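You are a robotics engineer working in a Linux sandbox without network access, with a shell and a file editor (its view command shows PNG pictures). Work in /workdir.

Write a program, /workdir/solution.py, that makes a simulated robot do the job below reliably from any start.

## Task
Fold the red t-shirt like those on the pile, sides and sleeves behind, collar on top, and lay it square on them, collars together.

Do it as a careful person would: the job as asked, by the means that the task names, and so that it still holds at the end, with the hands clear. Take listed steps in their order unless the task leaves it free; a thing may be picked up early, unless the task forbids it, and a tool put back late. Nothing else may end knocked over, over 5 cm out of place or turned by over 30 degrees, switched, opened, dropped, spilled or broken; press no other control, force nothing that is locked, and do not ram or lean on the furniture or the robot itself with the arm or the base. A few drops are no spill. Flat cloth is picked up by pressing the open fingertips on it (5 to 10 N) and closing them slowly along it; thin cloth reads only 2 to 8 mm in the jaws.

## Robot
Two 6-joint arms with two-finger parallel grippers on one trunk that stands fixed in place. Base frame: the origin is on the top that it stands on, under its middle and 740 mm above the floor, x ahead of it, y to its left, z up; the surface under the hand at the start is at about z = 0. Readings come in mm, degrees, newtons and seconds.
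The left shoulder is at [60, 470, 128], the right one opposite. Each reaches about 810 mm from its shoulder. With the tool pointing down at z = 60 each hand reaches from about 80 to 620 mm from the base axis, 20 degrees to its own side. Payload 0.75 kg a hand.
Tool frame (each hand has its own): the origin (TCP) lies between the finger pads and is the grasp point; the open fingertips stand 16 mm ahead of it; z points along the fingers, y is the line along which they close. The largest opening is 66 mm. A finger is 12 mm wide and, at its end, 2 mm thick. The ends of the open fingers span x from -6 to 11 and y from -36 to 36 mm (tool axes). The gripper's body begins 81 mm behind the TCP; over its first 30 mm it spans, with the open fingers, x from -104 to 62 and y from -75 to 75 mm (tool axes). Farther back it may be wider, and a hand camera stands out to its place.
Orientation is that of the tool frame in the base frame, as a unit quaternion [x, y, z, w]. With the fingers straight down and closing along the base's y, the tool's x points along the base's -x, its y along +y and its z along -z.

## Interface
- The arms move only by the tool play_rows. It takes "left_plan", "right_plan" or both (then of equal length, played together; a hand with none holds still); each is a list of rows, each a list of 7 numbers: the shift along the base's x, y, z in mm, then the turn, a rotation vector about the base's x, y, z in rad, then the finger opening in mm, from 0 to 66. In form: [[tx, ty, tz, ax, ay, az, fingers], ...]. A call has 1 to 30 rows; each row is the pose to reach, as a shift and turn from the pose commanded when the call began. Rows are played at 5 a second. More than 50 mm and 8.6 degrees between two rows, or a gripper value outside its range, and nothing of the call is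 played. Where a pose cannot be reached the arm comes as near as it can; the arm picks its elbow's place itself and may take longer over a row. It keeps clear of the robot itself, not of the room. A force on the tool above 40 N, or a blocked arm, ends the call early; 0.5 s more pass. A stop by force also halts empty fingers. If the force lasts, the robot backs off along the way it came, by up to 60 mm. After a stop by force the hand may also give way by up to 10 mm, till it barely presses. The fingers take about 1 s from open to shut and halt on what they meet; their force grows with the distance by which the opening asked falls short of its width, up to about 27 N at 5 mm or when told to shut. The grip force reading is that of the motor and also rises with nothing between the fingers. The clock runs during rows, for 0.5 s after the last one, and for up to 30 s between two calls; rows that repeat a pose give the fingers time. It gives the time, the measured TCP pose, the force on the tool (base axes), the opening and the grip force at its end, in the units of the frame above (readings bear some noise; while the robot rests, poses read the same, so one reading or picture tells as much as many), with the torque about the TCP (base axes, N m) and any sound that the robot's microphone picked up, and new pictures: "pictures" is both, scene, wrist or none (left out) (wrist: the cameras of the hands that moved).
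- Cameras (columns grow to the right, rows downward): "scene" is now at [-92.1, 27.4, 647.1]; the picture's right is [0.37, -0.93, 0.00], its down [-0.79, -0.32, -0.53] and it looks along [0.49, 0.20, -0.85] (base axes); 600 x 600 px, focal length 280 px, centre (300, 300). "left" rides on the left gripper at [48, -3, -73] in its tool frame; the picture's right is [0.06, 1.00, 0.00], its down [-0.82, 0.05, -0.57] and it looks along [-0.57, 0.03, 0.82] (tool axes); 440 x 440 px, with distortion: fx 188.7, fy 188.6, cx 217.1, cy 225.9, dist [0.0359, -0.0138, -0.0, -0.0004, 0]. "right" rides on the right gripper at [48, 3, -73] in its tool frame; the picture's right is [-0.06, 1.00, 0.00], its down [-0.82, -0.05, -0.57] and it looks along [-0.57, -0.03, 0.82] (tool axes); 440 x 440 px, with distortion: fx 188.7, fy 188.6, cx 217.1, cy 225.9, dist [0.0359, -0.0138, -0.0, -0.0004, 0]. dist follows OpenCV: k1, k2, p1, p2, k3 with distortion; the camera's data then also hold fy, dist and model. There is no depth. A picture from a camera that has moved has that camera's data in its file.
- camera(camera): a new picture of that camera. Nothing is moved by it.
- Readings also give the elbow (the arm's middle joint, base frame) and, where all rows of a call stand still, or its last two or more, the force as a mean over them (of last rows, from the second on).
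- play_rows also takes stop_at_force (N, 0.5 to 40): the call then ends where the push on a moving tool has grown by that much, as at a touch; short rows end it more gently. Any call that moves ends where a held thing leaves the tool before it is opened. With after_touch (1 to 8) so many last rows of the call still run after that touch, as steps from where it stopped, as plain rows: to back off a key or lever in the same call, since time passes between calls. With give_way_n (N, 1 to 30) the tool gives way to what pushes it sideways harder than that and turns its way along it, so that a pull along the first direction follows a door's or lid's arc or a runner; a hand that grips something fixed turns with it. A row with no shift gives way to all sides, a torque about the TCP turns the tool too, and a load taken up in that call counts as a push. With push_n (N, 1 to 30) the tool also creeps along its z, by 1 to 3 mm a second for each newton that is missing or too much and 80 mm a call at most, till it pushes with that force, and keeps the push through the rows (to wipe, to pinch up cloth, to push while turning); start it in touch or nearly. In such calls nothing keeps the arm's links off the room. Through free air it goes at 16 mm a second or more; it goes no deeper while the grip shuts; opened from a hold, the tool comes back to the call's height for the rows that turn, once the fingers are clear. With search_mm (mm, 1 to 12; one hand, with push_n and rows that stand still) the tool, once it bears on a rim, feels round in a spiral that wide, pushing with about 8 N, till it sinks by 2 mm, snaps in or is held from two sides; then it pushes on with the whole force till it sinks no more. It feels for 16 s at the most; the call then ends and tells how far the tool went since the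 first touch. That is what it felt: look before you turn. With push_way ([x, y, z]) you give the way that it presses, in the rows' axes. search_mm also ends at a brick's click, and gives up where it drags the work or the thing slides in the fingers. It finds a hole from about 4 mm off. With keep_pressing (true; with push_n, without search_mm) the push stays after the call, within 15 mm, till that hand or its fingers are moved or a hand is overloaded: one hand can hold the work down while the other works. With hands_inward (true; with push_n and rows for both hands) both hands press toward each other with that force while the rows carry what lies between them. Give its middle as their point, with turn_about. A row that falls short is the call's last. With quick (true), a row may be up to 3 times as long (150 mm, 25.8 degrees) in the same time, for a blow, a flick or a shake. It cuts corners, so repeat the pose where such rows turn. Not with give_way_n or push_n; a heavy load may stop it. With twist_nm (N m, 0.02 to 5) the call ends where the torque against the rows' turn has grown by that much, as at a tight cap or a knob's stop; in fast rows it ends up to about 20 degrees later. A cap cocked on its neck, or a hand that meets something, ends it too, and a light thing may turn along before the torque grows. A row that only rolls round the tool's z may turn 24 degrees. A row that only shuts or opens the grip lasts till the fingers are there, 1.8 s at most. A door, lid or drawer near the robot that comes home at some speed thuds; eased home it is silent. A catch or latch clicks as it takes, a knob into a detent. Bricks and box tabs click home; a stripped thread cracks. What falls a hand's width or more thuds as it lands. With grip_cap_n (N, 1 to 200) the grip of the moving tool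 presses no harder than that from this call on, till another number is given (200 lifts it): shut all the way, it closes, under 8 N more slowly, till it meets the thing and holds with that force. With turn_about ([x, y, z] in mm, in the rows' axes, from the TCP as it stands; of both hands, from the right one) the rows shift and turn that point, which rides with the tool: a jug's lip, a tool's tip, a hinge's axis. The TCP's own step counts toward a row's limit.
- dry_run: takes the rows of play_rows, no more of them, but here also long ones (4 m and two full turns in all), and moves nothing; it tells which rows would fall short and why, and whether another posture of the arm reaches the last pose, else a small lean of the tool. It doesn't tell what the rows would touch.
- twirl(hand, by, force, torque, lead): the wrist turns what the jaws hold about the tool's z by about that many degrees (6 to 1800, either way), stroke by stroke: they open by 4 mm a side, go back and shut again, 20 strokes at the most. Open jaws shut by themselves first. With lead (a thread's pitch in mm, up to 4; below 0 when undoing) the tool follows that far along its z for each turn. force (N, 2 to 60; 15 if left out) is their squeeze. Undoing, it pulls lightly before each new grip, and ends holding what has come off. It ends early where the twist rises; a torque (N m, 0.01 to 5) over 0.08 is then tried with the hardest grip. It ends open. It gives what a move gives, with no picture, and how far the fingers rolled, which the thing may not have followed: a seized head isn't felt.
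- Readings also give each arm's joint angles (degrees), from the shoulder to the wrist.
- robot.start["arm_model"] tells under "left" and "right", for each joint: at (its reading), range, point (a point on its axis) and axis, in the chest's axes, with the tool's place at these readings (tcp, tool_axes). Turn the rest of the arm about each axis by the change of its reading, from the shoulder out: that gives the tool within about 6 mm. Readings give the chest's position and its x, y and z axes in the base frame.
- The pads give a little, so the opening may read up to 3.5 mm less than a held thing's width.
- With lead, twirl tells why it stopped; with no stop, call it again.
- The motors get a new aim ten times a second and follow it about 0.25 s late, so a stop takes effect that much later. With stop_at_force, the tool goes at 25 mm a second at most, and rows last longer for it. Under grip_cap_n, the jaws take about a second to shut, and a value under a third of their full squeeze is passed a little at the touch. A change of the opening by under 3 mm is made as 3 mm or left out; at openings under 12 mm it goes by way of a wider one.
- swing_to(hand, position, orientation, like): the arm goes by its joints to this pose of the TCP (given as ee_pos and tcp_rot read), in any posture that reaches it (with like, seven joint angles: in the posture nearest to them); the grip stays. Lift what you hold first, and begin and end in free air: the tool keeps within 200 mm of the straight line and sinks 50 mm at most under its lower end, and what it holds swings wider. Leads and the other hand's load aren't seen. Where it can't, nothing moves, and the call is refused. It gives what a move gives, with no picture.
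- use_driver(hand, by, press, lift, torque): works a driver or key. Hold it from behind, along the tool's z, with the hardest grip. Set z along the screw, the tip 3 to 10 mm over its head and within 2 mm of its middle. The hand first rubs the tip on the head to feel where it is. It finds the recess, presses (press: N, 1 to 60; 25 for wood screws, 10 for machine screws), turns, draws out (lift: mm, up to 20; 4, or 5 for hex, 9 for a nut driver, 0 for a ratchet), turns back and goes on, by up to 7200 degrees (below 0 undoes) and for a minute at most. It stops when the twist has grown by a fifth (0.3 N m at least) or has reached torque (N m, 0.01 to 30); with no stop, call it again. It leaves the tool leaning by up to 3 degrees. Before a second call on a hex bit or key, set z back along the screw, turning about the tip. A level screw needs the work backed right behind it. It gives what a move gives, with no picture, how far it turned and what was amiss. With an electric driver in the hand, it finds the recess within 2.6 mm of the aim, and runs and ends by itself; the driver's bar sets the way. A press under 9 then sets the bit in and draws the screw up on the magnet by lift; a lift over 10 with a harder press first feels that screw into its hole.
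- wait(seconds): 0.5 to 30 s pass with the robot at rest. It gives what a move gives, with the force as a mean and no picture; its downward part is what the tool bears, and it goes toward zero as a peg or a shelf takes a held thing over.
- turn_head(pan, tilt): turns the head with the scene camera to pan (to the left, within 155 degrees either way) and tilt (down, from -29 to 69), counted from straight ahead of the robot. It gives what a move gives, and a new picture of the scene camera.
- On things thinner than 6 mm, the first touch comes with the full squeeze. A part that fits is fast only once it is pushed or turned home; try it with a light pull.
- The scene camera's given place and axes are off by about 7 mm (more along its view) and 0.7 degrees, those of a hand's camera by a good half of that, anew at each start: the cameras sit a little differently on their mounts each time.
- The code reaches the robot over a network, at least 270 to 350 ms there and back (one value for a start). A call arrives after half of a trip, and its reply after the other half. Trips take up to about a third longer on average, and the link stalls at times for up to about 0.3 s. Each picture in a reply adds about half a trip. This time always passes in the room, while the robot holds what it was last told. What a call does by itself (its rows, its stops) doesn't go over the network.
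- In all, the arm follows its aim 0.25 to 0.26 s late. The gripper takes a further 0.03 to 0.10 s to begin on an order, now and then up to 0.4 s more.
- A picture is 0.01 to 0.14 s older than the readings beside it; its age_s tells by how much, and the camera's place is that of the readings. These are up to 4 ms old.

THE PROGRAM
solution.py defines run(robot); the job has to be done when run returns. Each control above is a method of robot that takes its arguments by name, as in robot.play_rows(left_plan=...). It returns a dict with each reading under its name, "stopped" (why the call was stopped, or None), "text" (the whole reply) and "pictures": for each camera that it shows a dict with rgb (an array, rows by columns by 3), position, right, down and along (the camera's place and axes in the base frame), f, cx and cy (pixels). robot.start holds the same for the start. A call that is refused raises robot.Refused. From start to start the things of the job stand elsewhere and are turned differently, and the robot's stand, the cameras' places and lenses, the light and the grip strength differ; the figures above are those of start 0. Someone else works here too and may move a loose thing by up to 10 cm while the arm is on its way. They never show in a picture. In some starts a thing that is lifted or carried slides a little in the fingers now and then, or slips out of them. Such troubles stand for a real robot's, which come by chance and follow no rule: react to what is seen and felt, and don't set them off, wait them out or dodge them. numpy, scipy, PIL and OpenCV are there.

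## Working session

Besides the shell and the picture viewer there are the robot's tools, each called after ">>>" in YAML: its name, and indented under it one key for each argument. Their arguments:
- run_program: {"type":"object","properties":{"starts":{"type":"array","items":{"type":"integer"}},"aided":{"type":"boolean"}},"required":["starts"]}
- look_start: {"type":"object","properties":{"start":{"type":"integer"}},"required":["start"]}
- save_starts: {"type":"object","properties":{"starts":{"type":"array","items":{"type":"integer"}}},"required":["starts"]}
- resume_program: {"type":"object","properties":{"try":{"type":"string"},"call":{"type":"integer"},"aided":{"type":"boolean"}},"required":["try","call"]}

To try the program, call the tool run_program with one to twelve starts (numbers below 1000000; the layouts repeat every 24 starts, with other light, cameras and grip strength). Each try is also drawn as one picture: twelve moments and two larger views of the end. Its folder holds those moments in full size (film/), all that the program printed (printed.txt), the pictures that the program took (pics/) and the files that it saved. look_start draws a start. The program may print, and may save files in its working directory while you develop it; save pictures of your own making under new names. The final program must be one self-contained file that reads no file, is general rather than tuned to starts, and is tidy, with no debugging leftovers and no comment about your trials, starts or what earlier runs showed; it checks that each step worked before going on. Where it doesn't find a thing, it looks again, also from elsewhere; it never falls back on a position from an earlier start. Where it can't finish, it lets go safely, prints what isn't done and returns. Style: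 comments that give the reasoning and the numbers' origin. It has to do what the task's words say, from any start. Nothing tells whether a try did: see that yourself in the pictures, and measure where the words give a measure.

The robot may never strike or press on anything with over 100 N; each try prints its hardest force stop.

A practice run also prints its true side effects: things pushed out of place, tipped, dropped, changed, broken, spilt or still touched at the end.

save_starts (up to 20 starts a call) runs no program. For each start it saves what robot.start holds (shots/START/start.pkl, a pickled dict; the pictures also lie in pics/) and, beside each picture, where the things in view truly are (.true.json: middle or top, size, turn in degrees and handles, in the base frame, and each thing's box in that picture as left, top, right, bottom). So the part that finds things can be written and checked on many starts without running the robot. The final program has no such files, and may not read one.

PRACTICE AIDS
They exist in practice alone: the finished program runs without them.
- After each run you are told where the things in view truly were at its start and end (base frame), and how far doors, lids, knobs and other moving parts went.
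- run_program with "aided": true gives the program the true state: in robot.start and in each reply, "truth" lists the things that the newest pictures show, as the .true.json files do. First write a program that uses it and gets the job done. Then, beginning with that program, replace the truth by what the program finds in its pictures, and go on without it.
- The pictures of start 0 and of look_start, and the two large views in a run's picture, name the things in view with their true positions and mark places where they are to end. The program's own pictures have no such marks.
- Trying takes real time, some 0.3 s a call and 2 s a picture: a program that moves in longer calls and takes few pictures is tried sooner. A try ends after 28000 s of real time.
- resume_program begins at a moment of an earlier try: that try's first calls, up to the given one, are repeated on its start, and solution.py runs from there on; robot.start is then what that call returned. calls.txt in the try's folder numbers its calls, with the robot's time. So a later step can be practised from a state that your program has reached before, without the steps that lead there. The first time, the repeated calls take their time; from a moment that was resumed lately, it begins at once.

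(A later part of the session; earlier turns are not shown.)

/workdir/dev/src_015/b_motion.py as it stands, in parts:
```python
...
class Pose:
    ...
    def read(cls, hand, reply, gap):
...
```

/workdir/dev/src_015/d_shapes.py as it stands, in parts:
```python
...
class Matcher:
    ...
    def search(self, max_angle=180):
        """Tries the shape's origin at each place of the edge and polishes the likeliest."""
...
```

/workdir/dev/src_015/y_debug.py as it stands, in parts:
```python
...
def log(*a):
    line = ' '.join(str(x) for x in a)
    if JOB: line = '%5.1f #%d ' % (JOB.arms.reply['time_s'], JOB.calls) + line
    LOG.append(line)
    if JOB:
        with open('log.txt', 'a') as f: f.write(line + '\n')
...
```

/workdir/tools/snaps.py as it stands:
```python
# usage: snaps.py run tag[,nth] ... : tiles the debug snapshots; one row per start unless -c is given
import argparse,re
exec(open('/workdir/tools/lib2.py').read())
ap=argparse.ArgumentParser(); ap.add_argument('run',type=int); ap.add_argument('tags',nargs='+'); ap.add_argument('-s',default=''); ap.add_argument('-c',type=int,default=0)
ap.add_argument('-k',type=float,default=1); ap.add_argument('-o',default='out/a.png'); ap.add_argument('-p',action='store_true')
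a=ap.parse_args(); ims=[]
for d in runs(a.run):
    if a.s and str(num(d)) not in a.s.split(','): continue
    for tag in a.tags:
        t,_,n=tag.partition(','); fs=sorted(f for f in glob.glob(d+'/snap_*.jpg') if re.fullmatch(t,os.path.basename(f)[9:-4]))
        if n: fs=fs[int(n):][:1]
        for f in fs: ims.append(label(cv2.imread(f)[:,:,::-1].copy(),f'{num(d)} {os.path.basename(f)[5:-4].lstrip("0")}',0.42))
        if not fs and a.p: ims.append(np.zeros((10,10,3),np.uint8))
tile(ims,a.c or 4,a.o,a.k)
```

```bash
cd /workdir; python3 tools/snaps.py 15 'the_first_side,0' 'the_second_side,0' 'the_second_side,1' 'final,0' -s 3,6,8,12,15 -c 4 -k 1.2 -p -o out/a.png; python3 tools/snaps.py 15 'the_first_side,0' 'the_second_side,0' 'the_second_side,1' 'final,0' -s 16,19,22,25,13 -c 4 -k 1.2 -p -o out/b.png; for s in 3 6 8 12 15 16 19 22 25 13; do echo == $s; grep -E ' see |final size' runs/015_start$s/log.txt | cut -c1-230 | head -7; done
```

```text
== 3
 84.8 #22 see the first side [326. 409.] -94 from [337. 403.] -96 2.3 [[-92.0, -89.0, -85.0, -83.0, -82.0], [184.0, 245.0, 157.0, 158.0, 158.0]] [[11.0, 15.0, 6.0], [440.0, 439.0, 439.0]]
105.9 #30 see the second side [328. 402.] -94 from [339. 408.] -94 3.0 [[-85.0, -82.0, -79.0, -80.0, -79.0], [82.0, 83.0, 82.0, 77.0, 74.0]] [[13.0, 14.0, 6.0], [433.0, 435.0, 436.0]]
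122.7 #36 see the second side [77. 90.] -13 from [89. 85.] -12 2.6 [[-83.0, -80.0, -78.0, -77.0, -82.0], [82.0, 81.0, 79.0, 76.0, 71.0]] [[10.0, 7.0, 4.0], [439.0, 445.0, 450.0]]
122.7 #36 see the second side [77. 90.] -13 from [89. 85.] -12 2.6 [[-83.0, -80.0, -78.0, -77.0, -82.0], [82.0, 81.0, 79.0, 76.0, 71.0]] [[10.0, 7.0, 4.0], [439.0, 445.0, 450.0]]
144.7 #44 see the half fold [100.  83.] -13 from [86. 88.] -13 3.6 [[-85.0, -85.0, nan, nan, nan], [81.0, 78.0, nan, nan, nan]] [[9.0, -2.0, 2.0], [214.0, 216.0, 215.0]]
172.3 #53 see the shirt on the pile [ 290. -157.] -176 from [ 286. -168.] 179 2.6 [[-87.0, -85.0, nan, nan, nan], [91.0, 81.0, nan, nan, nan]] [[10.0, 6.0, 10.0], [211.0, 217.0, 210.0]]
172.3 #53 final size [-8. -5.] turn 5 off [[10.0, -5.0, 1.0, -14.0], [-8.0, -14.0, 10.0, 4.0]] proud [4. 1. 3. 7.]
== 6
 70.3 #22 see the first side [360. 488.] -109 from [375. 469.] -112 3.2 [[-89.0, -84.0, -79.0, -74.0, -72.0], [189.0, 238.0, 153.0, 155.0, 157.0]] [[9.0, 14.0, 6.0], [445.0, 440.0, 438.0]]
 95.8 #30 see the second side [362. 475.] -108 from [372. 484.] -109 2.3 [[-82.0, -79.0, -76.0, -71.0, -72.0], [75.0, 76.0, 77.0, 73.0, 70.0]] [[11.0, 13.0, 1.0], [436.0, 435.0, 435.0]]
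113.1 #36 see the second side [ 57. 181.] -18 from [ 67. 189.] -20 2.5 [[-82.0, -77.0, -73.0, -71.0, -72.0], [75.0, 75.0, 76.0, 75.0, 71.0]] [[14.0, 12.0, 5.0], [443.0, 433.0, 449.0]]
113.1 #36 see the second side [ 57. 181.] -18 from [ 67. 189.] -20 2.5 [[-82.0, -77.0, -73.0, -71.0, -72.0], [75.0, 75.0, 76.0, 75.0, 71.0]] [[14.0, 12.0, 5.0], [443.0, 433.0, 449.0]]
135.3 #44 see the half fold [ 81. 182.] -20 from [ 67. 178.] -18 5.0 [[-88.0, -86.0, nan, nan, nan], [69.0, 69.0, nan, nan, nan]] [[8.0, 9.0, 0.0], [223.0, 221.0, 213.0]]
163.3 #53 see the shirt on the pile [305. -82.] -160 from [311. -96.] -166 3.7 [[-93.0, -86.0, nan, nan, nan], [89.0, 83.0, nan, nan, nan]] [[4.0, 3.0, 5.0], [216.0, 220.0, 214.0]]
163.3 #53 final size [ 2. -3.] turn 5 off [[10.0, -6.0, 10.0, -6.0], [-12.0, -16.0, 7.0, 4.0]] proud [ 5. 11.  2.  3.]
== 8
149.3 #39 see the first side [325. 387.] -104 from [343. 381.] -108 2.1 [[-85.0, -84.0, -82.0, -80.0, -81.0], [179.0, 242.0, 157.0, 158.0, 157.0]] [[9.0, 13.0, 2.0], [440.0, 438.0, 438.0]]
170.4 #47 see the second side [338. 379.] -106 from [337. 384.] -104 2.1 [[-83.0, -81.0, -78.0, -76.0, -75.0], [80.0, 80.0, 77.0, 81.0, 74.0]] [[11.0, 13.0, 3.0], [435.0, 433.0, 433.0]]
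187.3 #53 see the second side [74. 98.] -12 from [81. 93.] -12 2.8 [[-82.0, -81.0, -78.0, -76.0, -78.0], [75.0, 80.0, 78.0, 81.0, 75.0]] [[8.0, 6.0, -1.0], [441.0, 436.0, 446.0]]
187.3 #53 see the second side [74. 98.] -12 from [81. 93.] -12 2.8 [[-82.0, -81.0, -78.0, -76.0, -78.0], [75.0, 80.0, 78.0, 81.0, 75.0]] [[8.0, 6.0, -1.0], [441.0, 436.0, 446.0]]
208.6 #61 see the half fold [92. 96.] -14 from [83. 96.] -12 4.7 [[-86.0, -84.0, nan, nan, nan], [74.0, 79.0, nan, nan, nan]] [[6.0, 5.0, 3.0], [219.0, 221.0, 215.0]]
235.9 #70 see the shirt on the pile [ 248. -158.] -161 from [ 241. -155.] -160 4.9 [[-97.0, -91.0, nan, nan, nan], [95.0, 91.0, nan, nan, nan]] [[5.0, 2.0, 4.0], [216.0, 221.0, 214.0]]
235.9 #70 final size [ 5. 11.] turn -1 off [[-11.0, -7.0, -6.0, -2.0], [-0.0, 11.0, -5.0, 6.0]] proud [7. 2. 2. 2.]
== 12
 87.3 #22 see the first side [206. 344.] -81 from [202. 343.] -80 2.4 [[-94.0, -82.0, -73.0, -65.0, -61.0], [185.0, 241.0, 159.0, 159.0, 156.0]] [[15.0, 15.0, 6.0], [434.0, 438.0, 437.0]]
107.8 #30 see the second side [209. 342.] -79 from [219. 346.] -81 3.7 [[-85.0, -77.0, -73.0, -69.0, -67.0], [82.0, 78.0, 70.0, 68.0, 69.0]] [[20.0, 17.0, 11.0], [434.0, 434.0, 438.0]]
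123.0 #36 see the second side [ 66. 163.] -37 from [ 67. 160.] -36 4.3 [[-85.0, -74.0, -69.0, -66.0, -63.0], [83.0, 77.0, 71.0, 69.0, 69.0]] [[14.0, 10.0, 4.0], [436.0, 442.0, 445.0]]
266.8 #75 see the first side [193. 344.] -78 from [202. 343.] -80 4.3 [[-81.0, -75.0, -69.0, -69.0, -67.0], [177.0, 247.0, 171.0, 158.0, 156.0]] [[20.0, 16.0, 15.0], [440.0, 436.0, 434.0]]
287.6 #83 see the second side [204. 349.] -79 from [206. 347.] -78 3.6 [[-82.0, -76.0, -72.0, -71.0, -70.0], [79.0, 80.0, 76.0, 73.0, 69.0]] [[26.0, 19.0, 19.0], [439.0, 433.0, 431.0]]
303.3 #89 see the second side [ 49. 172.] -30 from [ 46. 166.] -28 4.0 [[-83.0, -73.0, -68.0, -66.0, -67.0], [78.0, 79.0, 77.0, 72.0, 69.0]] [[21.0, 12.0, 14.0], [437.0, 431.0, 440.0]]
303.3 #89 see the second side [ 49. 172.] -30 from [ 46. 166.] -28 4.0 [[-83.0, -73.0, -68.0, -66.0, -67.0], [78.0, 79.0, 77.0, 72.0, 69.0]] [[21.0, 12.0, 14.0], [437.0, 431.0, 440.0]]
== 15
111.9 #31 see the first side [356. 432.] -111 from [367. 421.] -112 3.9 [[-86.0, -83.0, -76.0, -70.0, -67.0], [177.0, 226.0, 160.0, 154.0, 159.0]] [[20.0, 19.0, 7.0], [445.0, 441.0, 431.0]]
136.9 #39 see the second side [348. 423.] -109 from [368. 428.] -111 3.2 [[-81.0, -80.0, -80.0, -75.0, -73.0], [77.0, 82.0, 84.0, 81.0, 72.0]] [[15.0, 15.0, 7.0], [435.0, 431.0, 423.0]]
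154.2 #45 see the second side [ 57. 124.] -15 from [ 70. 129.] -16 2.7 [[-84.0, -80.0, -75.0, -75.0, -75.0], [76.0, 81.0, 83.0, 81.0, 72.0]] [[16.0, 11.0, 10.0], [443.0, 432.0, 434.0]]
154.2 #45 see the second side [ 57. 124.] -15 from [ 70. 129.] -16 2.7 [[-84.0, -80.0, -75.0, -75.0, -75.0], [76.0, 81.0, 83.0, 81.0, 72.0]] [[16.0, 11.0, 10.0], [443.0, 432.0, 434.0]]
176.3 #53 see the half fold [ 76. 122.] -16 from [ 67. 122.] -15 3.4 [[-89.0, -84.0, nan, nan, nan], [76.0, 83.0, nan, nan, nan]] [[14.0, 9.0, 3.0], [215.0, 216.0, 218.0]]
203.6 #62 see the shirt on the pile [ 298. -138.] -170 from [ 304. -141.] -170 2.3 [[-90.0, -87.0, nan, nan, nan], [94.0, 87.0, nan, nan, nan]] [[0.0, 12.0, 13.0], [212.0, 216.0, 214.0]]
203.6 #62 final size [-7. -2.] turn 0 off [[10.0, 10.0, 3.0, 3.0], [-3.0, -5.0, -4.0, -6.0]] proud [ 5.  2.  1. 10.]
== 16
117.3 #33 see the first side [208. 352.] -78 from [226. 351.] -80 2.8 [[-84.0, -80.0, -76.0, -72.0, -69.0], [143.0, 223.0, 160.0, 160.0, 157.0]] [[11.0, 12.0, 10.0], [438.0, 436.0, 437.0]]
141.5 #41 see the second side [218. 347.] -78 from [221. 355.] -78 2.5 [[-84.0, -79.0, -76.0, -71.0, -69.0], [81.0, 78.0, 77.0, 70.0, 66.0]] [[12.0, 13.0, 16.0], [432.0, 431.0, 432.0]]
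156.7 #47 see the second side [ 68. 179.] -38 from [ 67. 160.] -36 3.0 [[-82.0, -75.0, -72.0, -71.0, -72.0], [77.0, 77.0, 74.0, 70.0, 68.0]] [[14.0, 12.0, 12.0], [436.0, 435.0, 436.0]]
156.7 #47 see the second side [ 68. 179.] -38 from [ 67. 160.] -36 3.0 [[-82.0, -75.0, -72.0, -71.0, -72.0], [77.0, 77.0, 74.0, 70.0, 68.0]] [[14.0, 12.0, 12.0], [436.0, 435.0, 436.0]]
180.4 #55 see the half fold [ 86. 170.] -42 from [ 75. 173.] -38 3.5 [[-85.0, -76.0, nan, nan, nan], [80.0, 86.0, nan, nan, nan]] [[10.0, 10.0, 12.0], [214.0, 214.0, 216.0]]
208.1 #64 see the shirt on the pile [ 203. -236.] 155 from [ 197. -237.] 152 4.0 [[-88.0, -84.0, nan, nan, nan], [85.0, 70.0, nan, nan, nan]] [[2.0, 11.0, 14.0], [217.0, 216.0, 201.0]]
208.1 #64 final size [ -6. -15.] turn 3 off [[6.0, -3.0, -1.0, -10.0], [-1.0, -17.0, 10.0, -5.0]] proud [ 6.  2.  3. 13.]
== 19
 84.3 #22 see the first side [283. 336.] -93 from [270. 346.] -92 2.6 [[-102.0, -96.0, -87.0, -81.0, -78.0], [184.0, 241.0, 162.0, 158.0, 157.0]] [[15.0, 16.0, 8.0], [438.0, 435.0, 436.0]]
105.1 #30 see the second side [277. 331.] -92 from [296. 335.] -93 3.7 [[-92.0, -85.0, -83.0, -76.0, -74.0], [85.0, 82.0, 76.0, 78.0, 75.0]] [[20.0, 17.0, 15.0], [434.0, 434.0, 436.0]]
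122.4 #36 see the second side [69. 17.] -4 from [80. 22.] -4 2.8 [[-89.0, -83.0, -77.0, -76.0, -74.0], [83.0, 80.0, 78.0, 77.0, 74.0]] [[17.0, 7.0, 2.0], [434.0, 431.0, 443.0]]
122.4 #36 see the second side [69. 17.] -4 from [80. 22.] -4 2.8 [[-89.0, -83.0, -77.0, -76.0, -74.0], [83.0, 80.0, 78.0, 77.0, 74.0]] [[17.0, 7.0, 2.0], [434.0, 431.0, 443.0]]
145.3 #44 see the half fold [88. 16.] -4 from [79. 16.] -4 3.4 [[-86.0, -82.0, nan, nan, nan], [84.0, 84.0, nan, nan, nan]] [[10.0, -1.0, -3.0], [211.0, 217.0, 214.0]]
177.6 #53 see the shirt on the pile [ 149. -227.] 157 from [ 159. -218.] 163 4.8 [[-109.0, -95.0, nan, nan, nan], [90.0, 87.0, nan, nan, nan]] [[10.0, 11.0, 18.0], [213.0, 218.0, 208.0]]
177.6 #53 final size [-12.  11.] turn -5 off [[7.0, 25.0, -6.0, 12.0], [0.0, 10.0, -19.0, -9.0]] proud [8. 9. 4. 1.]
== 22
 81.4 #22 see the first side [237. 359.] -78 from [262. 360.] -84 2.6 [[-80.0, -77.0, -74.0, -72.0, -77.0], [184.0, 237.0, 157.0, 158.0, 157.0]] [[13.0, 15.0, 5.0], [443.0, 439.0, 438.0]]
105.3 #30 see the second side [257. 356.] -79 from [250. 362.] -78 1.8 [[-83.0, -78.0, -75.0, -73.0, -77.0], [81.0, 76.0, 76.0, 75.0, 73.0]] [[11.0, 13.0, 5.0], [434.0, 432.0, 436.0]]
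121.1 #36 see the second side [ 76. 135.] -18 from [ 70. 129.] -16 2.4 [[-80.0, -75.0, -72.0, -71.0, -77.0], [79.0, 77.0, 76.0, 75.0, 73.0]] [[10.0, 12.0, -2.0], [438.0, 440.0, 441.0]]
121.1 #36 see the second side [ 76. 135.] -18 from [ 70. 129.] -16 2.4 [[-80.0, -75.0, -72.0, -71.0, -77.0], [79.0, 77.0, 76.0, 75.0, 73.0]] [[10.0, 12.0, -2.0], [438.0, 440.0, 441.0]]
143.0 #44 see the half fold [104. 107.] -12 from [ 86. 132.] -18 6.1 [[-70.0, -68.0, nan, nan, nan], [88.0, 86.0, nan, nan, nan]] [[1.0, -2.0, -7.0], [213.0, 218.0, 217.0]]
170.2 #53 see the shirt on the pile [ 213. -167.] -174 from [ 200. -169.] 178 3.3 [[-87.0, -87.0, nan, nan, nan], [93.0, 79.0, nan, nan, nan]] [[2.0, 10.0, 8.0], [339.0, 345.0, 351.0]]
170.2 #53 final size [125.  -8.] turn 7 off [[1.0, -21.0, 123.0, 102.0], [2.0, -8.0, 46.0, 36.0]] proud [   6.    5. -125.   11.]
== 25
244.8 #62 see the first side [246. 350.] -83 from [246. 352.] -84 2.4 [[-95.0, -90.0, -81.0, -77.0, -77.0], [182.0, 228.0, 162.0, 160.0, 156.0]] [[15.0, 16.0, 6.0], [439.0, 436.0, 436.0]]
265.8 #70 see the second side [256. 345.] -84 from [259. 352.] -83 2.9 [[-96.0, -89.0, -79.0, -73.0, -72.0], [84.0, 79.0, 77.0, 74.0, 72.0]] [[10.0, 12.0, 7.0], [435.0, 432.0, 432.0]]
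281.6 #76 see the second side [ 62. 138.] -17 from [ 70. 129.] -16 2.4 [[-96.0, -86.0, -78.0, -73.0, -71.0], [83.0, 80.0, 77.0, 75.0, 72.0]] [[9.0, 10.0, 2.0], [441.0, 432.0, 440.0]]
281.6 #76 see the second side [ 62. 138.] -17 from [ 70. 129.] -16 2.4 [[-96.0, -86.0, -78.0, -73.0, -71.0], [83.0, 80.0, 77.0, 75.0, 72.0]] [[9.0, 10.0, 2.0], [441.0, 432.0, 440.0]]
304.0 #84 see the half fold [ 69. 116.] -11 from [ 72. 135.] -17 2.1 [[-89.0, -84.0, nan, nan, nan], [87.0, 84.0, nan, nan, nan]] [[16.0, 12.0, 7.0], [210.0, 213.0, 218.0]]
332.2 #93 see the shirt on the pile [ 207. -195.] -174 from [ 210. -182.] -169 4.2 [[-93.0, -86.0, nan, nan, nan], [91.0, 85.0, nan, nan, nan]] [[17.0, 25.0, 15.0], [213.0, 215.0, 208.0]]
332.2 #93 final size [-17.  -5.] turn -6 off [[10.0, 27.0, -8.0, 9.0], [13.0, 7.0, -7.0, -12.0]] proud [ 1. 13.  2.  5.]
== 13
 78.1 #22 see the first side [185. 345.] -77 from [202. 343.] -80 3.3 [[-70.0, -70.0, -71.0, -71.0, -69.0], [175.0, 233.0, 160.0, 158.0, 156.0]] [[16.0, 17.0, 6.0], [437.0, 431.0, 431.0]]
102.8 #30 see the second side [209. 348.] -80 from [198. 348.] -77 5.1 [[-81.0, -77.0, -76.0, -74.0, -71.0], [62.0, 66.0, 68.0, 68.0, 64.0]] [[11.0, 17.0, 24.0], [434.0, 429.0, 434.0]]
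351.7 #97 see the first side [163. 305.] -68 from [202. 343.] -80 4.6 [[-72.0, -80.0, -93.0, -97.0, -98.0], [178.0, 221.0, 162.0, 156.0, 156.0]] [[16.0, 7.0, 7.0], [420.0, 416.0, 414.0]]
```

View /workdir/out/a.png

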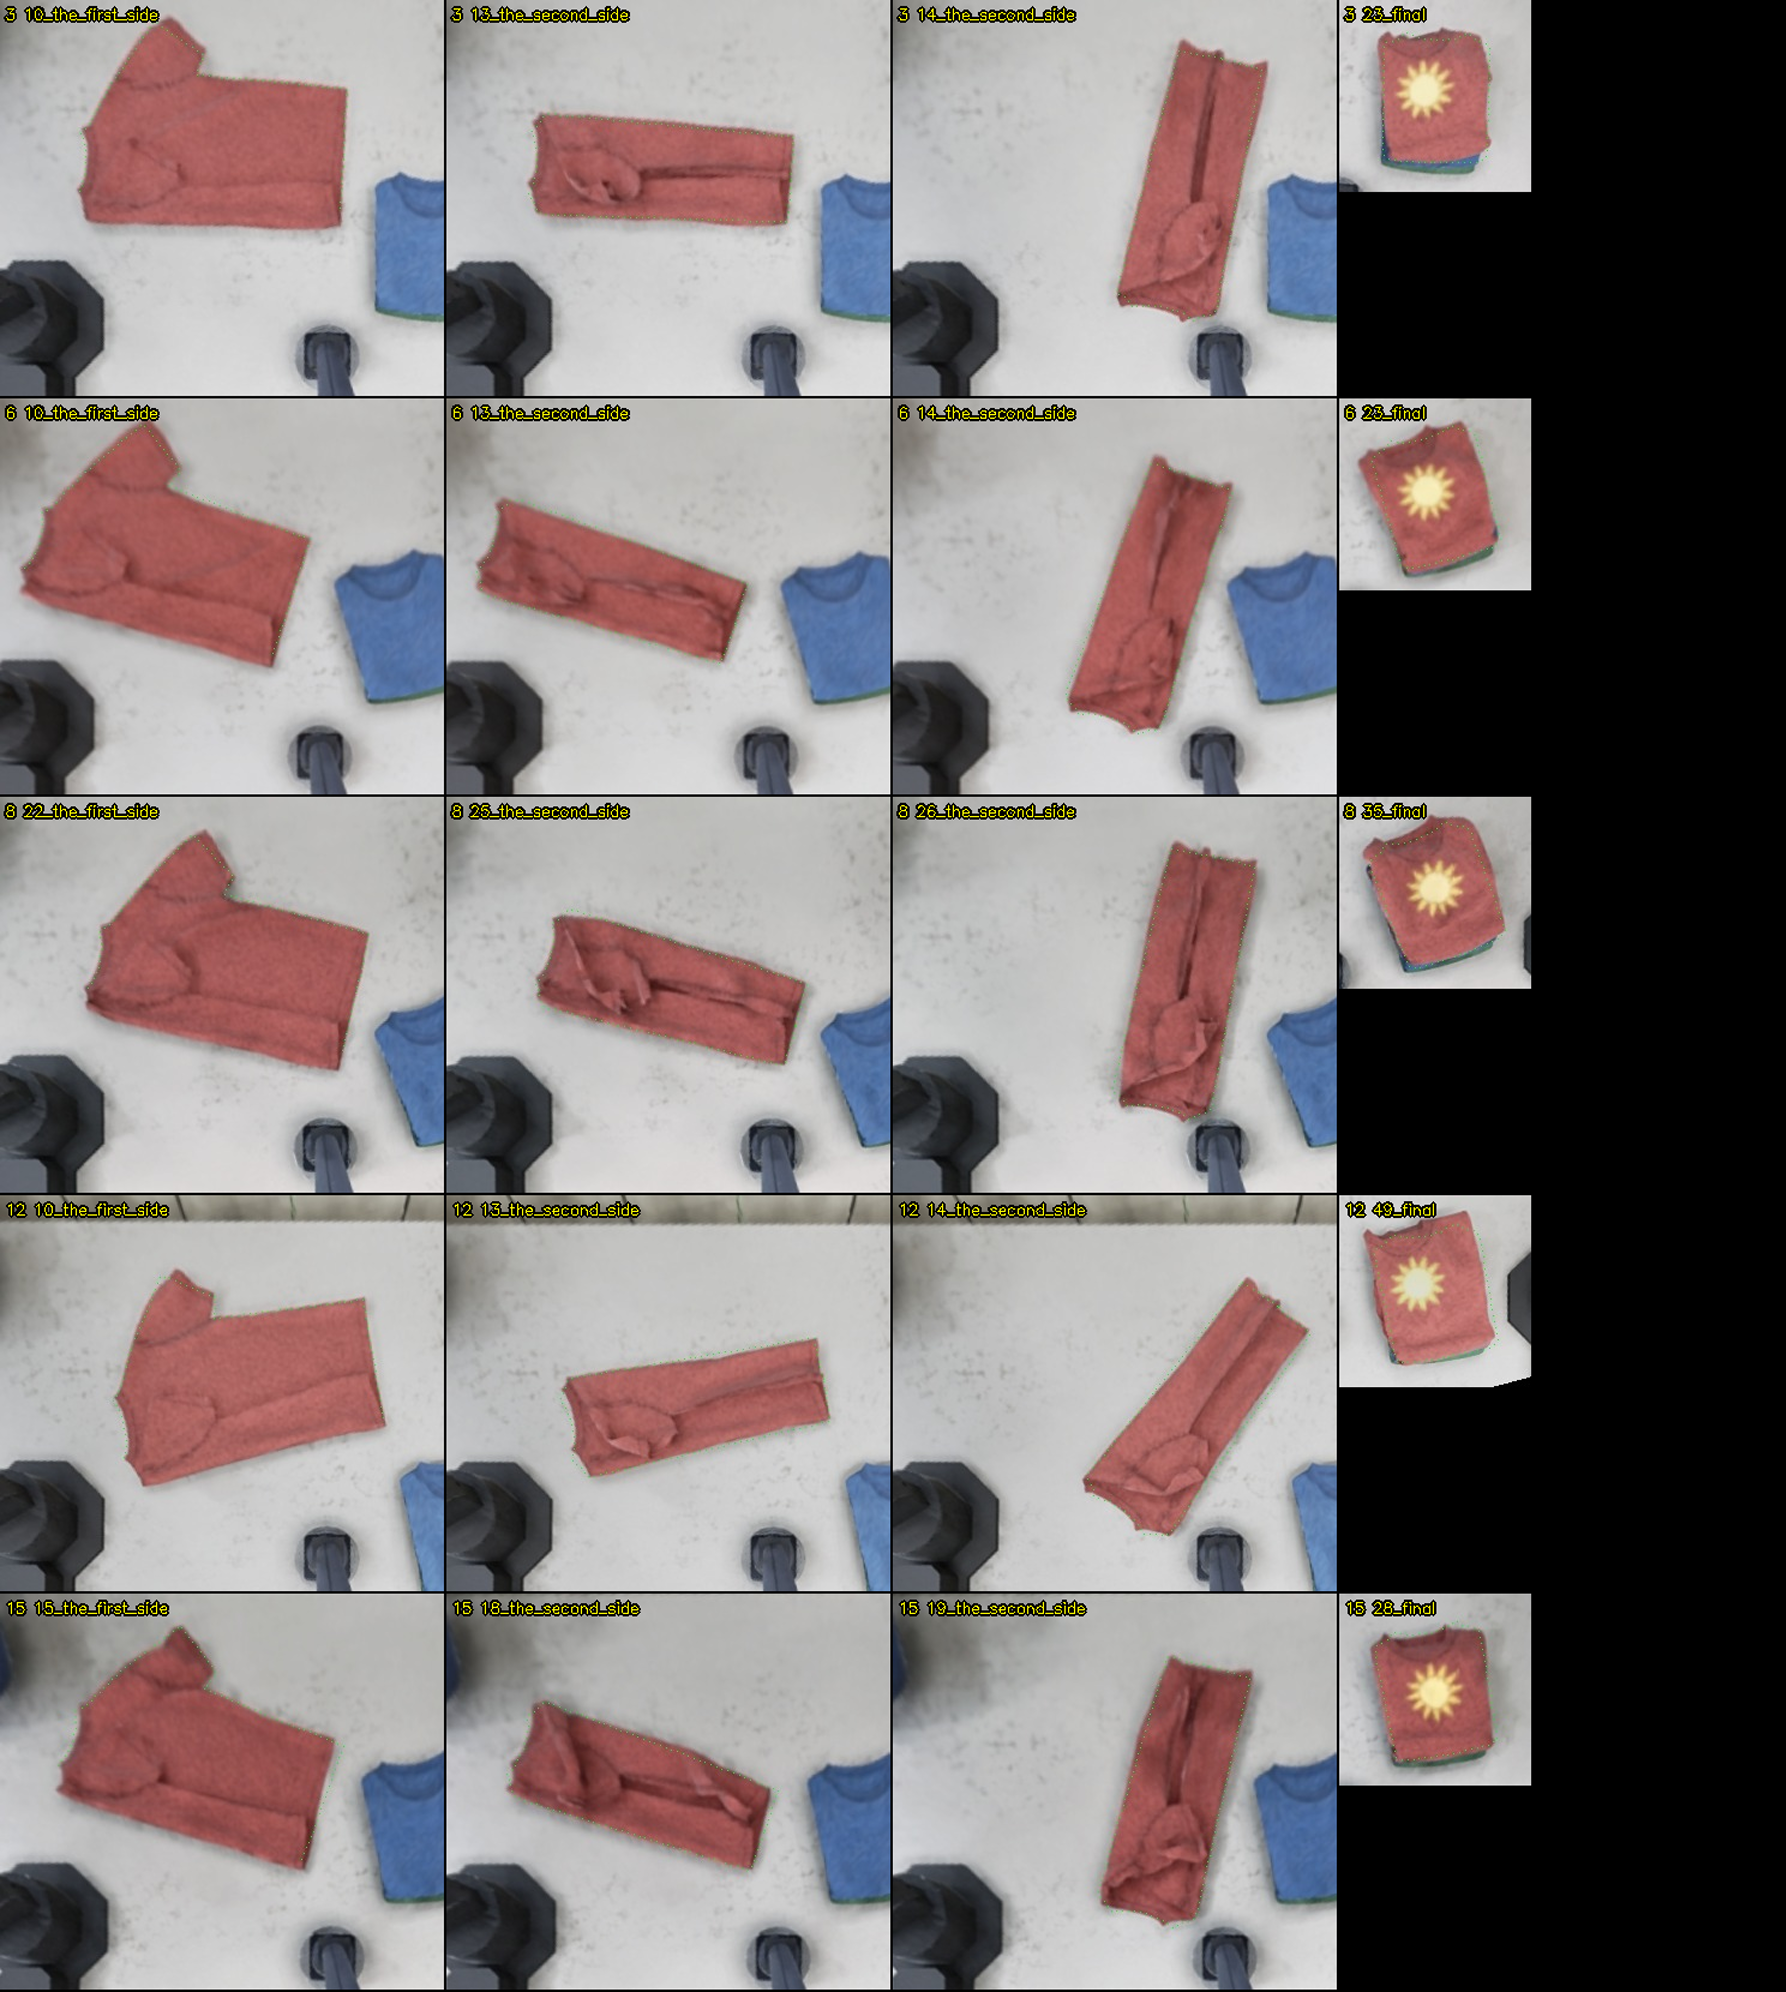

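```bash
cd /workdir; grep -A1 ' see ' runs/015_start3/log.txt | cut -c1-330 | head -8; grep TRUTH runs/015_start3/log.txt | head -3 | cut -c1-900; grep -E 'pinch |flap|laid|hung' runs/015_start12/log.txt | cut -c1-200 | head -30
```

```text
 84.8 #22 see the first side [326. 409.] -94 from [337. 403.] -96 2.3 [[-92.0, -89.0, -85.0, -83.0, -82.0], [184.0, 245.0, 157.0, 158.0, 158.0]] [[11.0, 15.0, 6.0], [440.0, 439.0, 439.0]]
 84.8 #22 seen real 919 [[441, -32, 2], [286, -9, 17], [356, 324, 15], [540, 263, 7]] [328.0, 396.0, 2.0] 24.0
--
105.9 #30 see the second side [328. 402.] -94 from [339. 408.] -94 3.0 [[-85.0, -82.0, -79.0, -80.0, -79.0], [82.0, 83.0, 82.0, 77.0, 74.0]] [[13.0, 14.0, 6.0], [433.0, 435.0, 436.0]]
105.9 #30 seen real 1082 [[303, -26, 22], [292, -12, 17], [368, 319, 15], [278, 279, 19]] [342.0, 393.0, 2.0] 31.0
--
122.7 #36 see the second side [77. 90.] -13 from [89. 85.] -12 2.6 [[-83.0, -80.0, -78.0, -77.0, -82.0], [82.0, 81.0, 79.0, 76.0, 71.0]] [[10.0, 7.0, 4.0], [439.0, 445.0, 450.0]]
122.7 #36 seen real 1208 [[498, 3, 20], [483, -7, 17], [165, 121, 14], [189, 27, 19]] [87.0, 107.0, 2.0] 32.0
172.3 #53 TRUTH {"name": "red t-shirt", "centre": [174.0, -162.0, 58.0], "corners": [[283.0, -237.0, 49.0], [281.0, -70.0, 39.0], [74.0, -90.0, 60.0], [94.0, -246.0, 43.0]], "top_z": 84.0, "own_corners": [[249.0, -125.0, 43.0], [239.0, -196.0, 56.0], [222.0, -108.0, 70.0], [193.0, -189.0, 60.0]], "lies_open": 0.26, "neck": [285.0, -129.0, 43.0]}
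172.3 #53 TRUTH {"name": "folded blue t-shirt", "centre": [182.0, -163.0, 31.0], "size": [189.0, 229.0, 21.0], "yaw": -92.0, "tilt": 0, "foot_top_z": [21.0, 42.0]}
172.3 #53 TRUTH {"name": "folded green t-shirt", "centre": [180.0, -174.0, 10.0], "size": [189.0, 229.0, 21.0], "yaw": -95.0, "tilt": 0, "foot_top_z": [-2.0, 22.0]}
  6.5 #3 pinch left [121. 206.] closing -130 yaw -40 [0. 0.] guess [0. 0.] shift [ 4. -6.]
 24.7 #6 pinch right [353. 100.] closing 145 yaw 55 [12. 17.] guess [ 2. -2.] shift [ 8. 12.]
 44.2 #11 pinch right [288.  -6.] closing 100 yaw 10 [0. 0.] guess [ 7. 10.] shift [11. 14.]
 65.1 #16 pinch left [417. 107.] closing 123 yaw -147 [0. 0.] guess [ 4. -3.] shift [ 4. -5.]
 77.5 #18 hung 382 real 850 l [455. 348. 388.] F[ 2. -1.  0.] w3.9/7.6 r [499. -32. 391.] F[-13. -12. -11.] w3.9/5.6 [[505, -57, 184], [531, -24, 322], [489, 315, 262], [455, 255, 60]] [453.0, 367.0, 
 83.3 #20 laid 390 real 911 l [127. 287.  12.] F[-1. -1.  3.] w3.9/7.8 r [223. -91.  24.] F[1. 2. 4.] w3.9/5.4 [[436, -59, 2], [307, -63, 16], [267, 288, 14], [453, 254, 1]] [220.0, 332.0, 2.0] 36.0
 90.6 #23 pinch right [408. -49.] closing 9 yaw 99 [0. 0.] guess [ 9. 12.] shift [7. 8.]
 95.2 #25 pinch left [447. 262.] closing 9 yaw -61 [  7. -12.] guess [ 4. -4.] shift [12. -6.]
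104.0 #28 flap real 1076 l [197. 224.  27.] F[-0. -1.  4.] w3.9/25.2 r [308. -65.  19.] F[ 3. 12. -4.] w3.0/25.7 [[321, -72, 23], [314, -58, 11], [284, 289, 11], [208, 226, 25]] [238.0, 334.0, 2.0] 48
130.8 #39 pinch left [446. -52.] closing 177 yaw -64 [  9. -19.] guess [ 3. -4.] shift [ 15. -12.]
146.0 #43 pinch right [357.  98.] closing 143 yaw 53 [12. 17.] guess [ 8. 11.] shift [8. 9.]
162.5 #48 pinch left [226. 140.] closing -16 yaw 74 [0. 0.] guess [ 5. -6.] shift [1. 2.]
189.3 #56 pinch left [454. 267.] closing -74 yaw 16 [20.  6.] guess [ 9. -6.] shift [7. 6.]
207.1 #59 pinch right [249.  75.] closing 94 yaw 14 [7. 2.] guess [ 9. 12.] shift [11.  4.]
226.5 #64 pinch right [244.  74.] closing 89 yaw -1 [ 7. -0.] guess [10.  8.] shift [12.  8.]
244.5 #69 pinch left [403. 120.] closing 124 yaw -146 [0. 0.] guess [ 7. -4.] shift [  7. -18.]
256.9 #71 hung 381 real 3002 l [455. 347. 386.] F[-2. -0. -7.] w3.9/7.4 r [500. -31. 394.] F[-13. -12. -11.] w3.2/25.2 [[489, -41, 183], [526, -27, 339], [499, 320, 272], [451, 249, 44]] [464.0, 369.0
262.8 #73 laid 389 real 3069 l [126. 287.  12.] F[-0.  0.  4.] w3.9/7.4 r [223. -89.  24.] F[1. 2. 4.] w3.2/25.0 [[428, -45, 2], [294, -64, 14], [255, 288, 16], [438, 246, 1]] [230.0, 335.0, 2.0] 35.0
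270.1 #76 pinch right [413. -38.] closing 12 yaw 102 [0. 0.] guess [ 8. 10.] shift [4. 8.]
274.6 #78 pinch left [438. 274.] closing 12 yaw -58 [ 4. -6.] guess [ 8. -1.] shift [ 4. -1.]
283.9 #81 flap real 3286 l [201. 227.  29.] F[ 1. -2.  4.] w3.0/25.2 r [309. -60.  18.] F[ 4. 12. -5.] w2.8/25.4 [[317, -65, 27], [303, -57, 14], [269, 290, 15], [234, 234, 26]] [243.0, 340.0, 3.0] 59
307.0 #90 pinch left [446.   6.] closing -30 yaw 60 [10. -6.] guess [ 10. -11.] shift [10. 11.]
311.5 #92 pinch right [395. -83.] closing -30 yaw 60 [17. 30.] guess [6. 9.] shift [24.  9.]
330.3 #98 pinch left [277. 120.] closing -28 yaw -118 [-16. -31.] guess [ 4. -4.] shift [10. -6.]
334.4 #100 pinch right [223.  17.] closing -28 yaw 62 [10. 19.] guess [13.  9.] shift [19.  1.]
363.3 #110 pinch left [ 111. -135.] closing -141 yaw -51 [  9. -11.] guess [ 9. -1.] shift [13. -5.]
384.5 #115 pinch left [246. 152.] closing 79 yaw -2 [0. 0.] guess [ 5. -5.] shift [ 5. -3.]
402.4 #118 pinch right [297.  66.] closing 131 yaw 41 [5. 5.] guess [11.  8.] shift [9. 6.]
```

View /workdir/out/b.png

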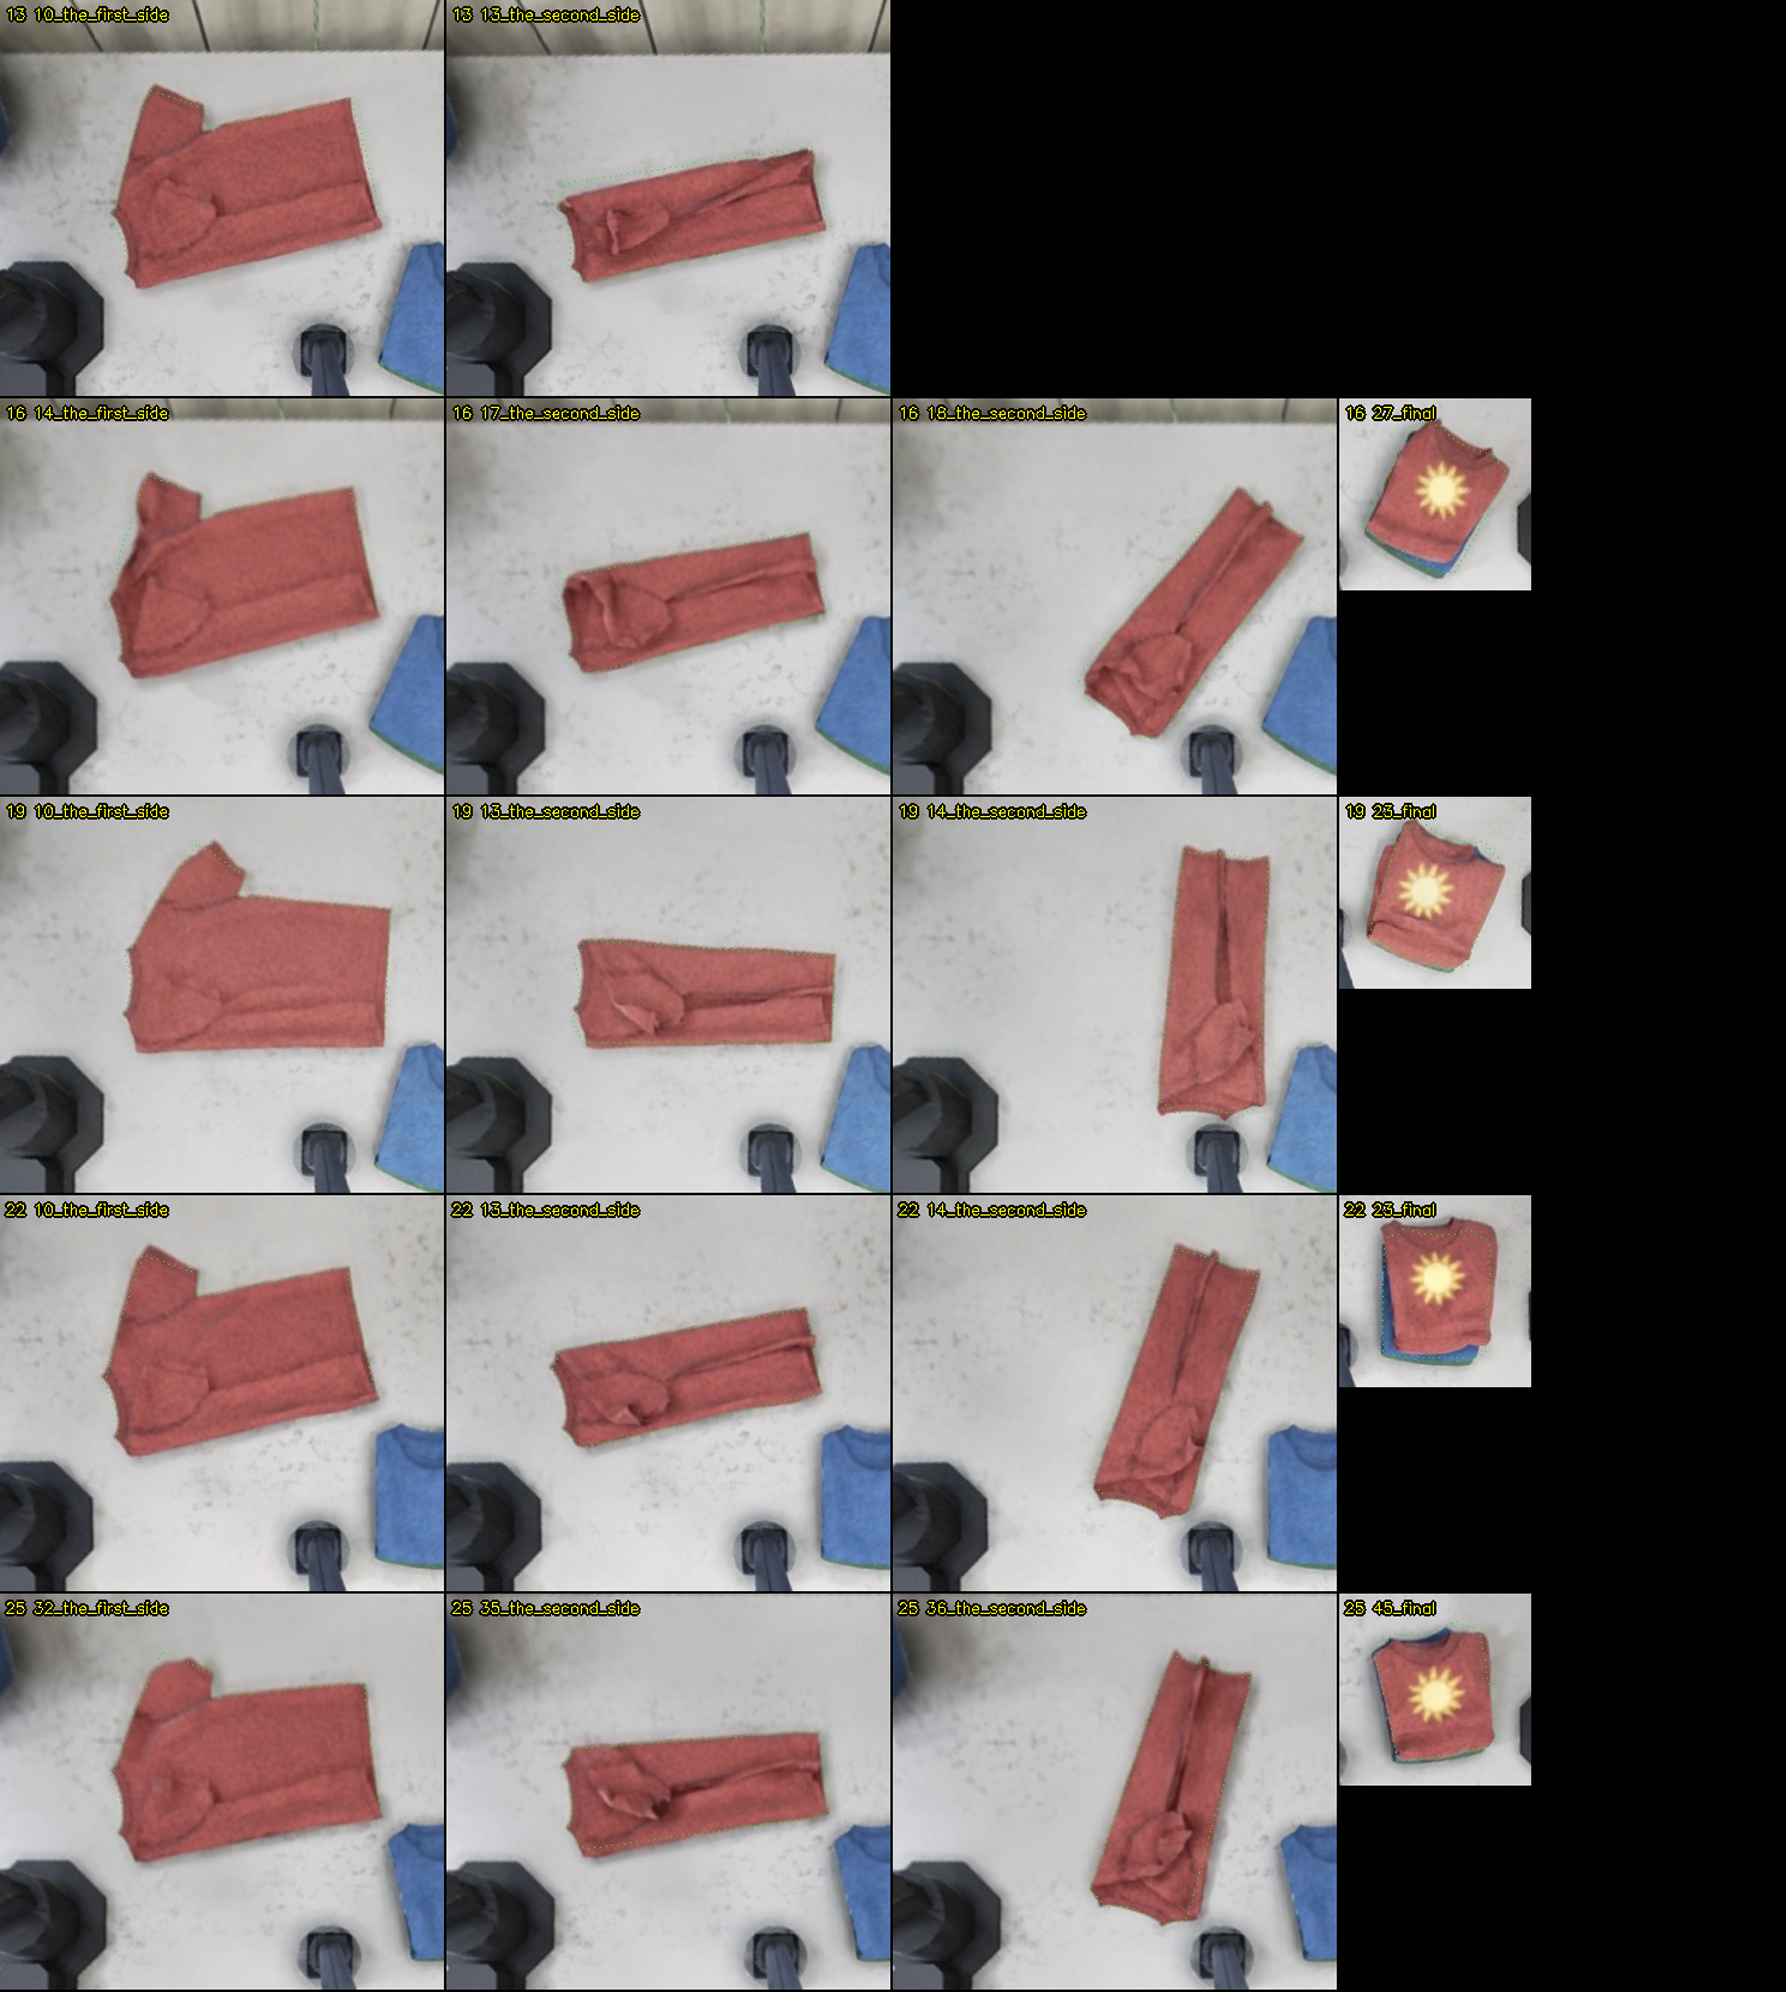

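```bash
cd /workdir; cat > tools/neck.py <<'EOF'
# usage: neck.py RUN : widths of the two sides at the shoulders, measured from the true neck
import re,sys,glob,numpy as np,math,ast
def way(a): return np.array([math.cos(math.radians(a)),math.sin(math.radians(a))])
for d in sorted(glob.glob('/workdir/runs/%03d_start*'%int(sys.argv[1])),key=lambda d:int(d.split('start')[1])):
    L=open(d+'/log.txt').read().split('\n'); bias=None; out=''
    for a,b in zip(L,L[1:]):
        m=re.search(r' see (.*?) \[\s*(\S+)\s+(\S+)\s*\] (\S+) from \[.*?\] \S+ (\S+) (\[\[.*?\]\]) (\[\[.*\]\])',a)
        n=re.search(r'\]\] (\[.*?\]) ',b)
        if not m or not n: continue
        o=np.array([float(m[2]),float(m[3])]); ang=float(m[4]); neck=np.array(ast.literal_eval(n[1]))[:2]
        ext=np.array(eval(m[6],{'nan':np.nan}))
        if m[1]=='the first side':
            bias=neck-(o+12*way(ang))
            if out: print(out)
            out='%5s first %s hem %d'%(d.split('start')[1],ext[0,:3].astype(int),ext[0,4]); last=None
        elif bias is not None and a!=last:
            off=(neck-bias-o)@way(ang+90); last=a
            out+=' | %s %d %d (%d %d)'%(m[1][4:8],*(ext[:,0]-off),*(ext[:,1]-off*0.8))
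    if out: print(out)
EOF
python3 tools/neck.py 15; python3 tools/neck.py 14 | head -20; diff <(sed -n '/def fold_second_side/,/return Frame/p' dev/src_014/g_fold.py) <(sed -n '/def fold_second_side/,/return Frame/p' src/g_fold.py)
```

```text
    3 first [-92 -89 -85] hem -82 | seco -96 70 (-91 73) | seco -102 62 (-95 65) | half -108 57 (-103 59) | shir -57 120 (-61 104)
    3 first [-95 -90 -87] hem -77 | seco -96 68 (-91 67) | seco -110 53 (-100 56)
    6 first [-89 -84 -79] hem -72 | seco -90 66 (-85 69) | seco -101 55 (-92 59) | half -103 53 (-98 56) | shir -67 114 (-65 103)
    8 first [-85 -84 -82] hem -81 | seco -87 75 (-84 76) | seco -92 64 (-89 71) | half -93 66 (-89 73) | shir -73 118 (-72 109)
   11 first [-88 -81 -75] hem -70 | seco -92 79 (-87 76) | seco -108 56 (-96 59) | half -113 52 (-103 56) | half -115 57 (-100 60) | half -121 54 (-96 42)
   12 first [-94 -82 -73] hem -61 | seco -98 68 (-88 66) | seco -100 67 (-86 64)
   12 first [-81 -75 -69] hem -67 | seco -83 77 (-76 79) | seco -97 63 (-84 67) | half -96 66 (-88 75) | shir -49 126 (-59 116)
   13 first [-70 -70 -71] hem -69 | seco -69 73 (-67 75)
   13 first [-72 -80 -93] hem -98
   15 first [-86 -83 -76] hem -67 | seco -89 68 (-86 75) | seco -109 50 (-100 60) | half -109 55 (-100 66) | shir -67 116 (-69 104)
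   16 first [-84 -80 -76] hem -69 | seco -84 80 (-79 77) | seco -86 72 (-78 73) | half -86 78 (-76 85) | shir -91 81 (-86 67)
   19 first [-102  -96  -87] hem -78 | seco -107 69 (-97 69) | seco -111 60 (-100 62) | half -111 58 (-102 63) | shir -82 116 (-74 107)
   21 first [-103  -93  -80] hem -64
   21 first [-93 -88 -79] hem -67 | seco -97 81 (-94 74)
   22 first [-80 -77 -74] hem -77 | seco -81 82 (-77 76) | seco -89 69 (-82 69) | half -92 65 (-86 67) | shir -69 110 (-73 92)
   25 first [-95 -90 -81] hem -77 | seco -96 83 (-89 78) | seco -99 79 (-88 77) | half -103 72 (-95 72) | shir -75 108 (-71 99)
    0 first [-81 -79 -83] hem -87 | seco -80 95 (-76 96) | seco -92 80 (-88 82) | half -113 71 (-110 73)
    1 first [-78 -77 -73] hem -64
    5 first [-74 -74 -76] hem -80 | seco -77 86 (-77 83) | seco -87 76 (-83 75) | half -91 83 (-87 85)
    7 first [-62 -64 -67] hem -73
    9 first [-82 -81 -74] hem -60
    9 first [-84 -79 -71] hem -60
   10 first [-72 -73 -78] hem -79 | seco -72 106 (-73 103) | seco -83 90 (-81 89) | half -88 96 (-88 101)
   13 first [-67 -62 -59] hem -55
   13 first [-79 -72 -60] hem -46
   14 first [-77 -75 -74] hem -76 | seco -77 102 (-76 97) | seco -106 71 (-98 74) | half -113 65 (-108 66)
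   17 first [-67 -74 -71] hem -48
   20 first [-97 -86 -78] hem -67 | seco -100 79 (-91 78) | seco -107 73 (-94 72) | half -109 77 (-96 83)
   23 first [-81 -75 -67] hem -52
9c9
<         creases = {LEFT: creases[:2].mean() + V('sleeve_more', 14), RIGHT: creases[-1] + V('hem_more', 4)}
---
>         creases = {LEFT: creases[:2].mean() + V('sleeve_more', 12), RIGHT: creases[-1] + V('hem_more', 0)}
```

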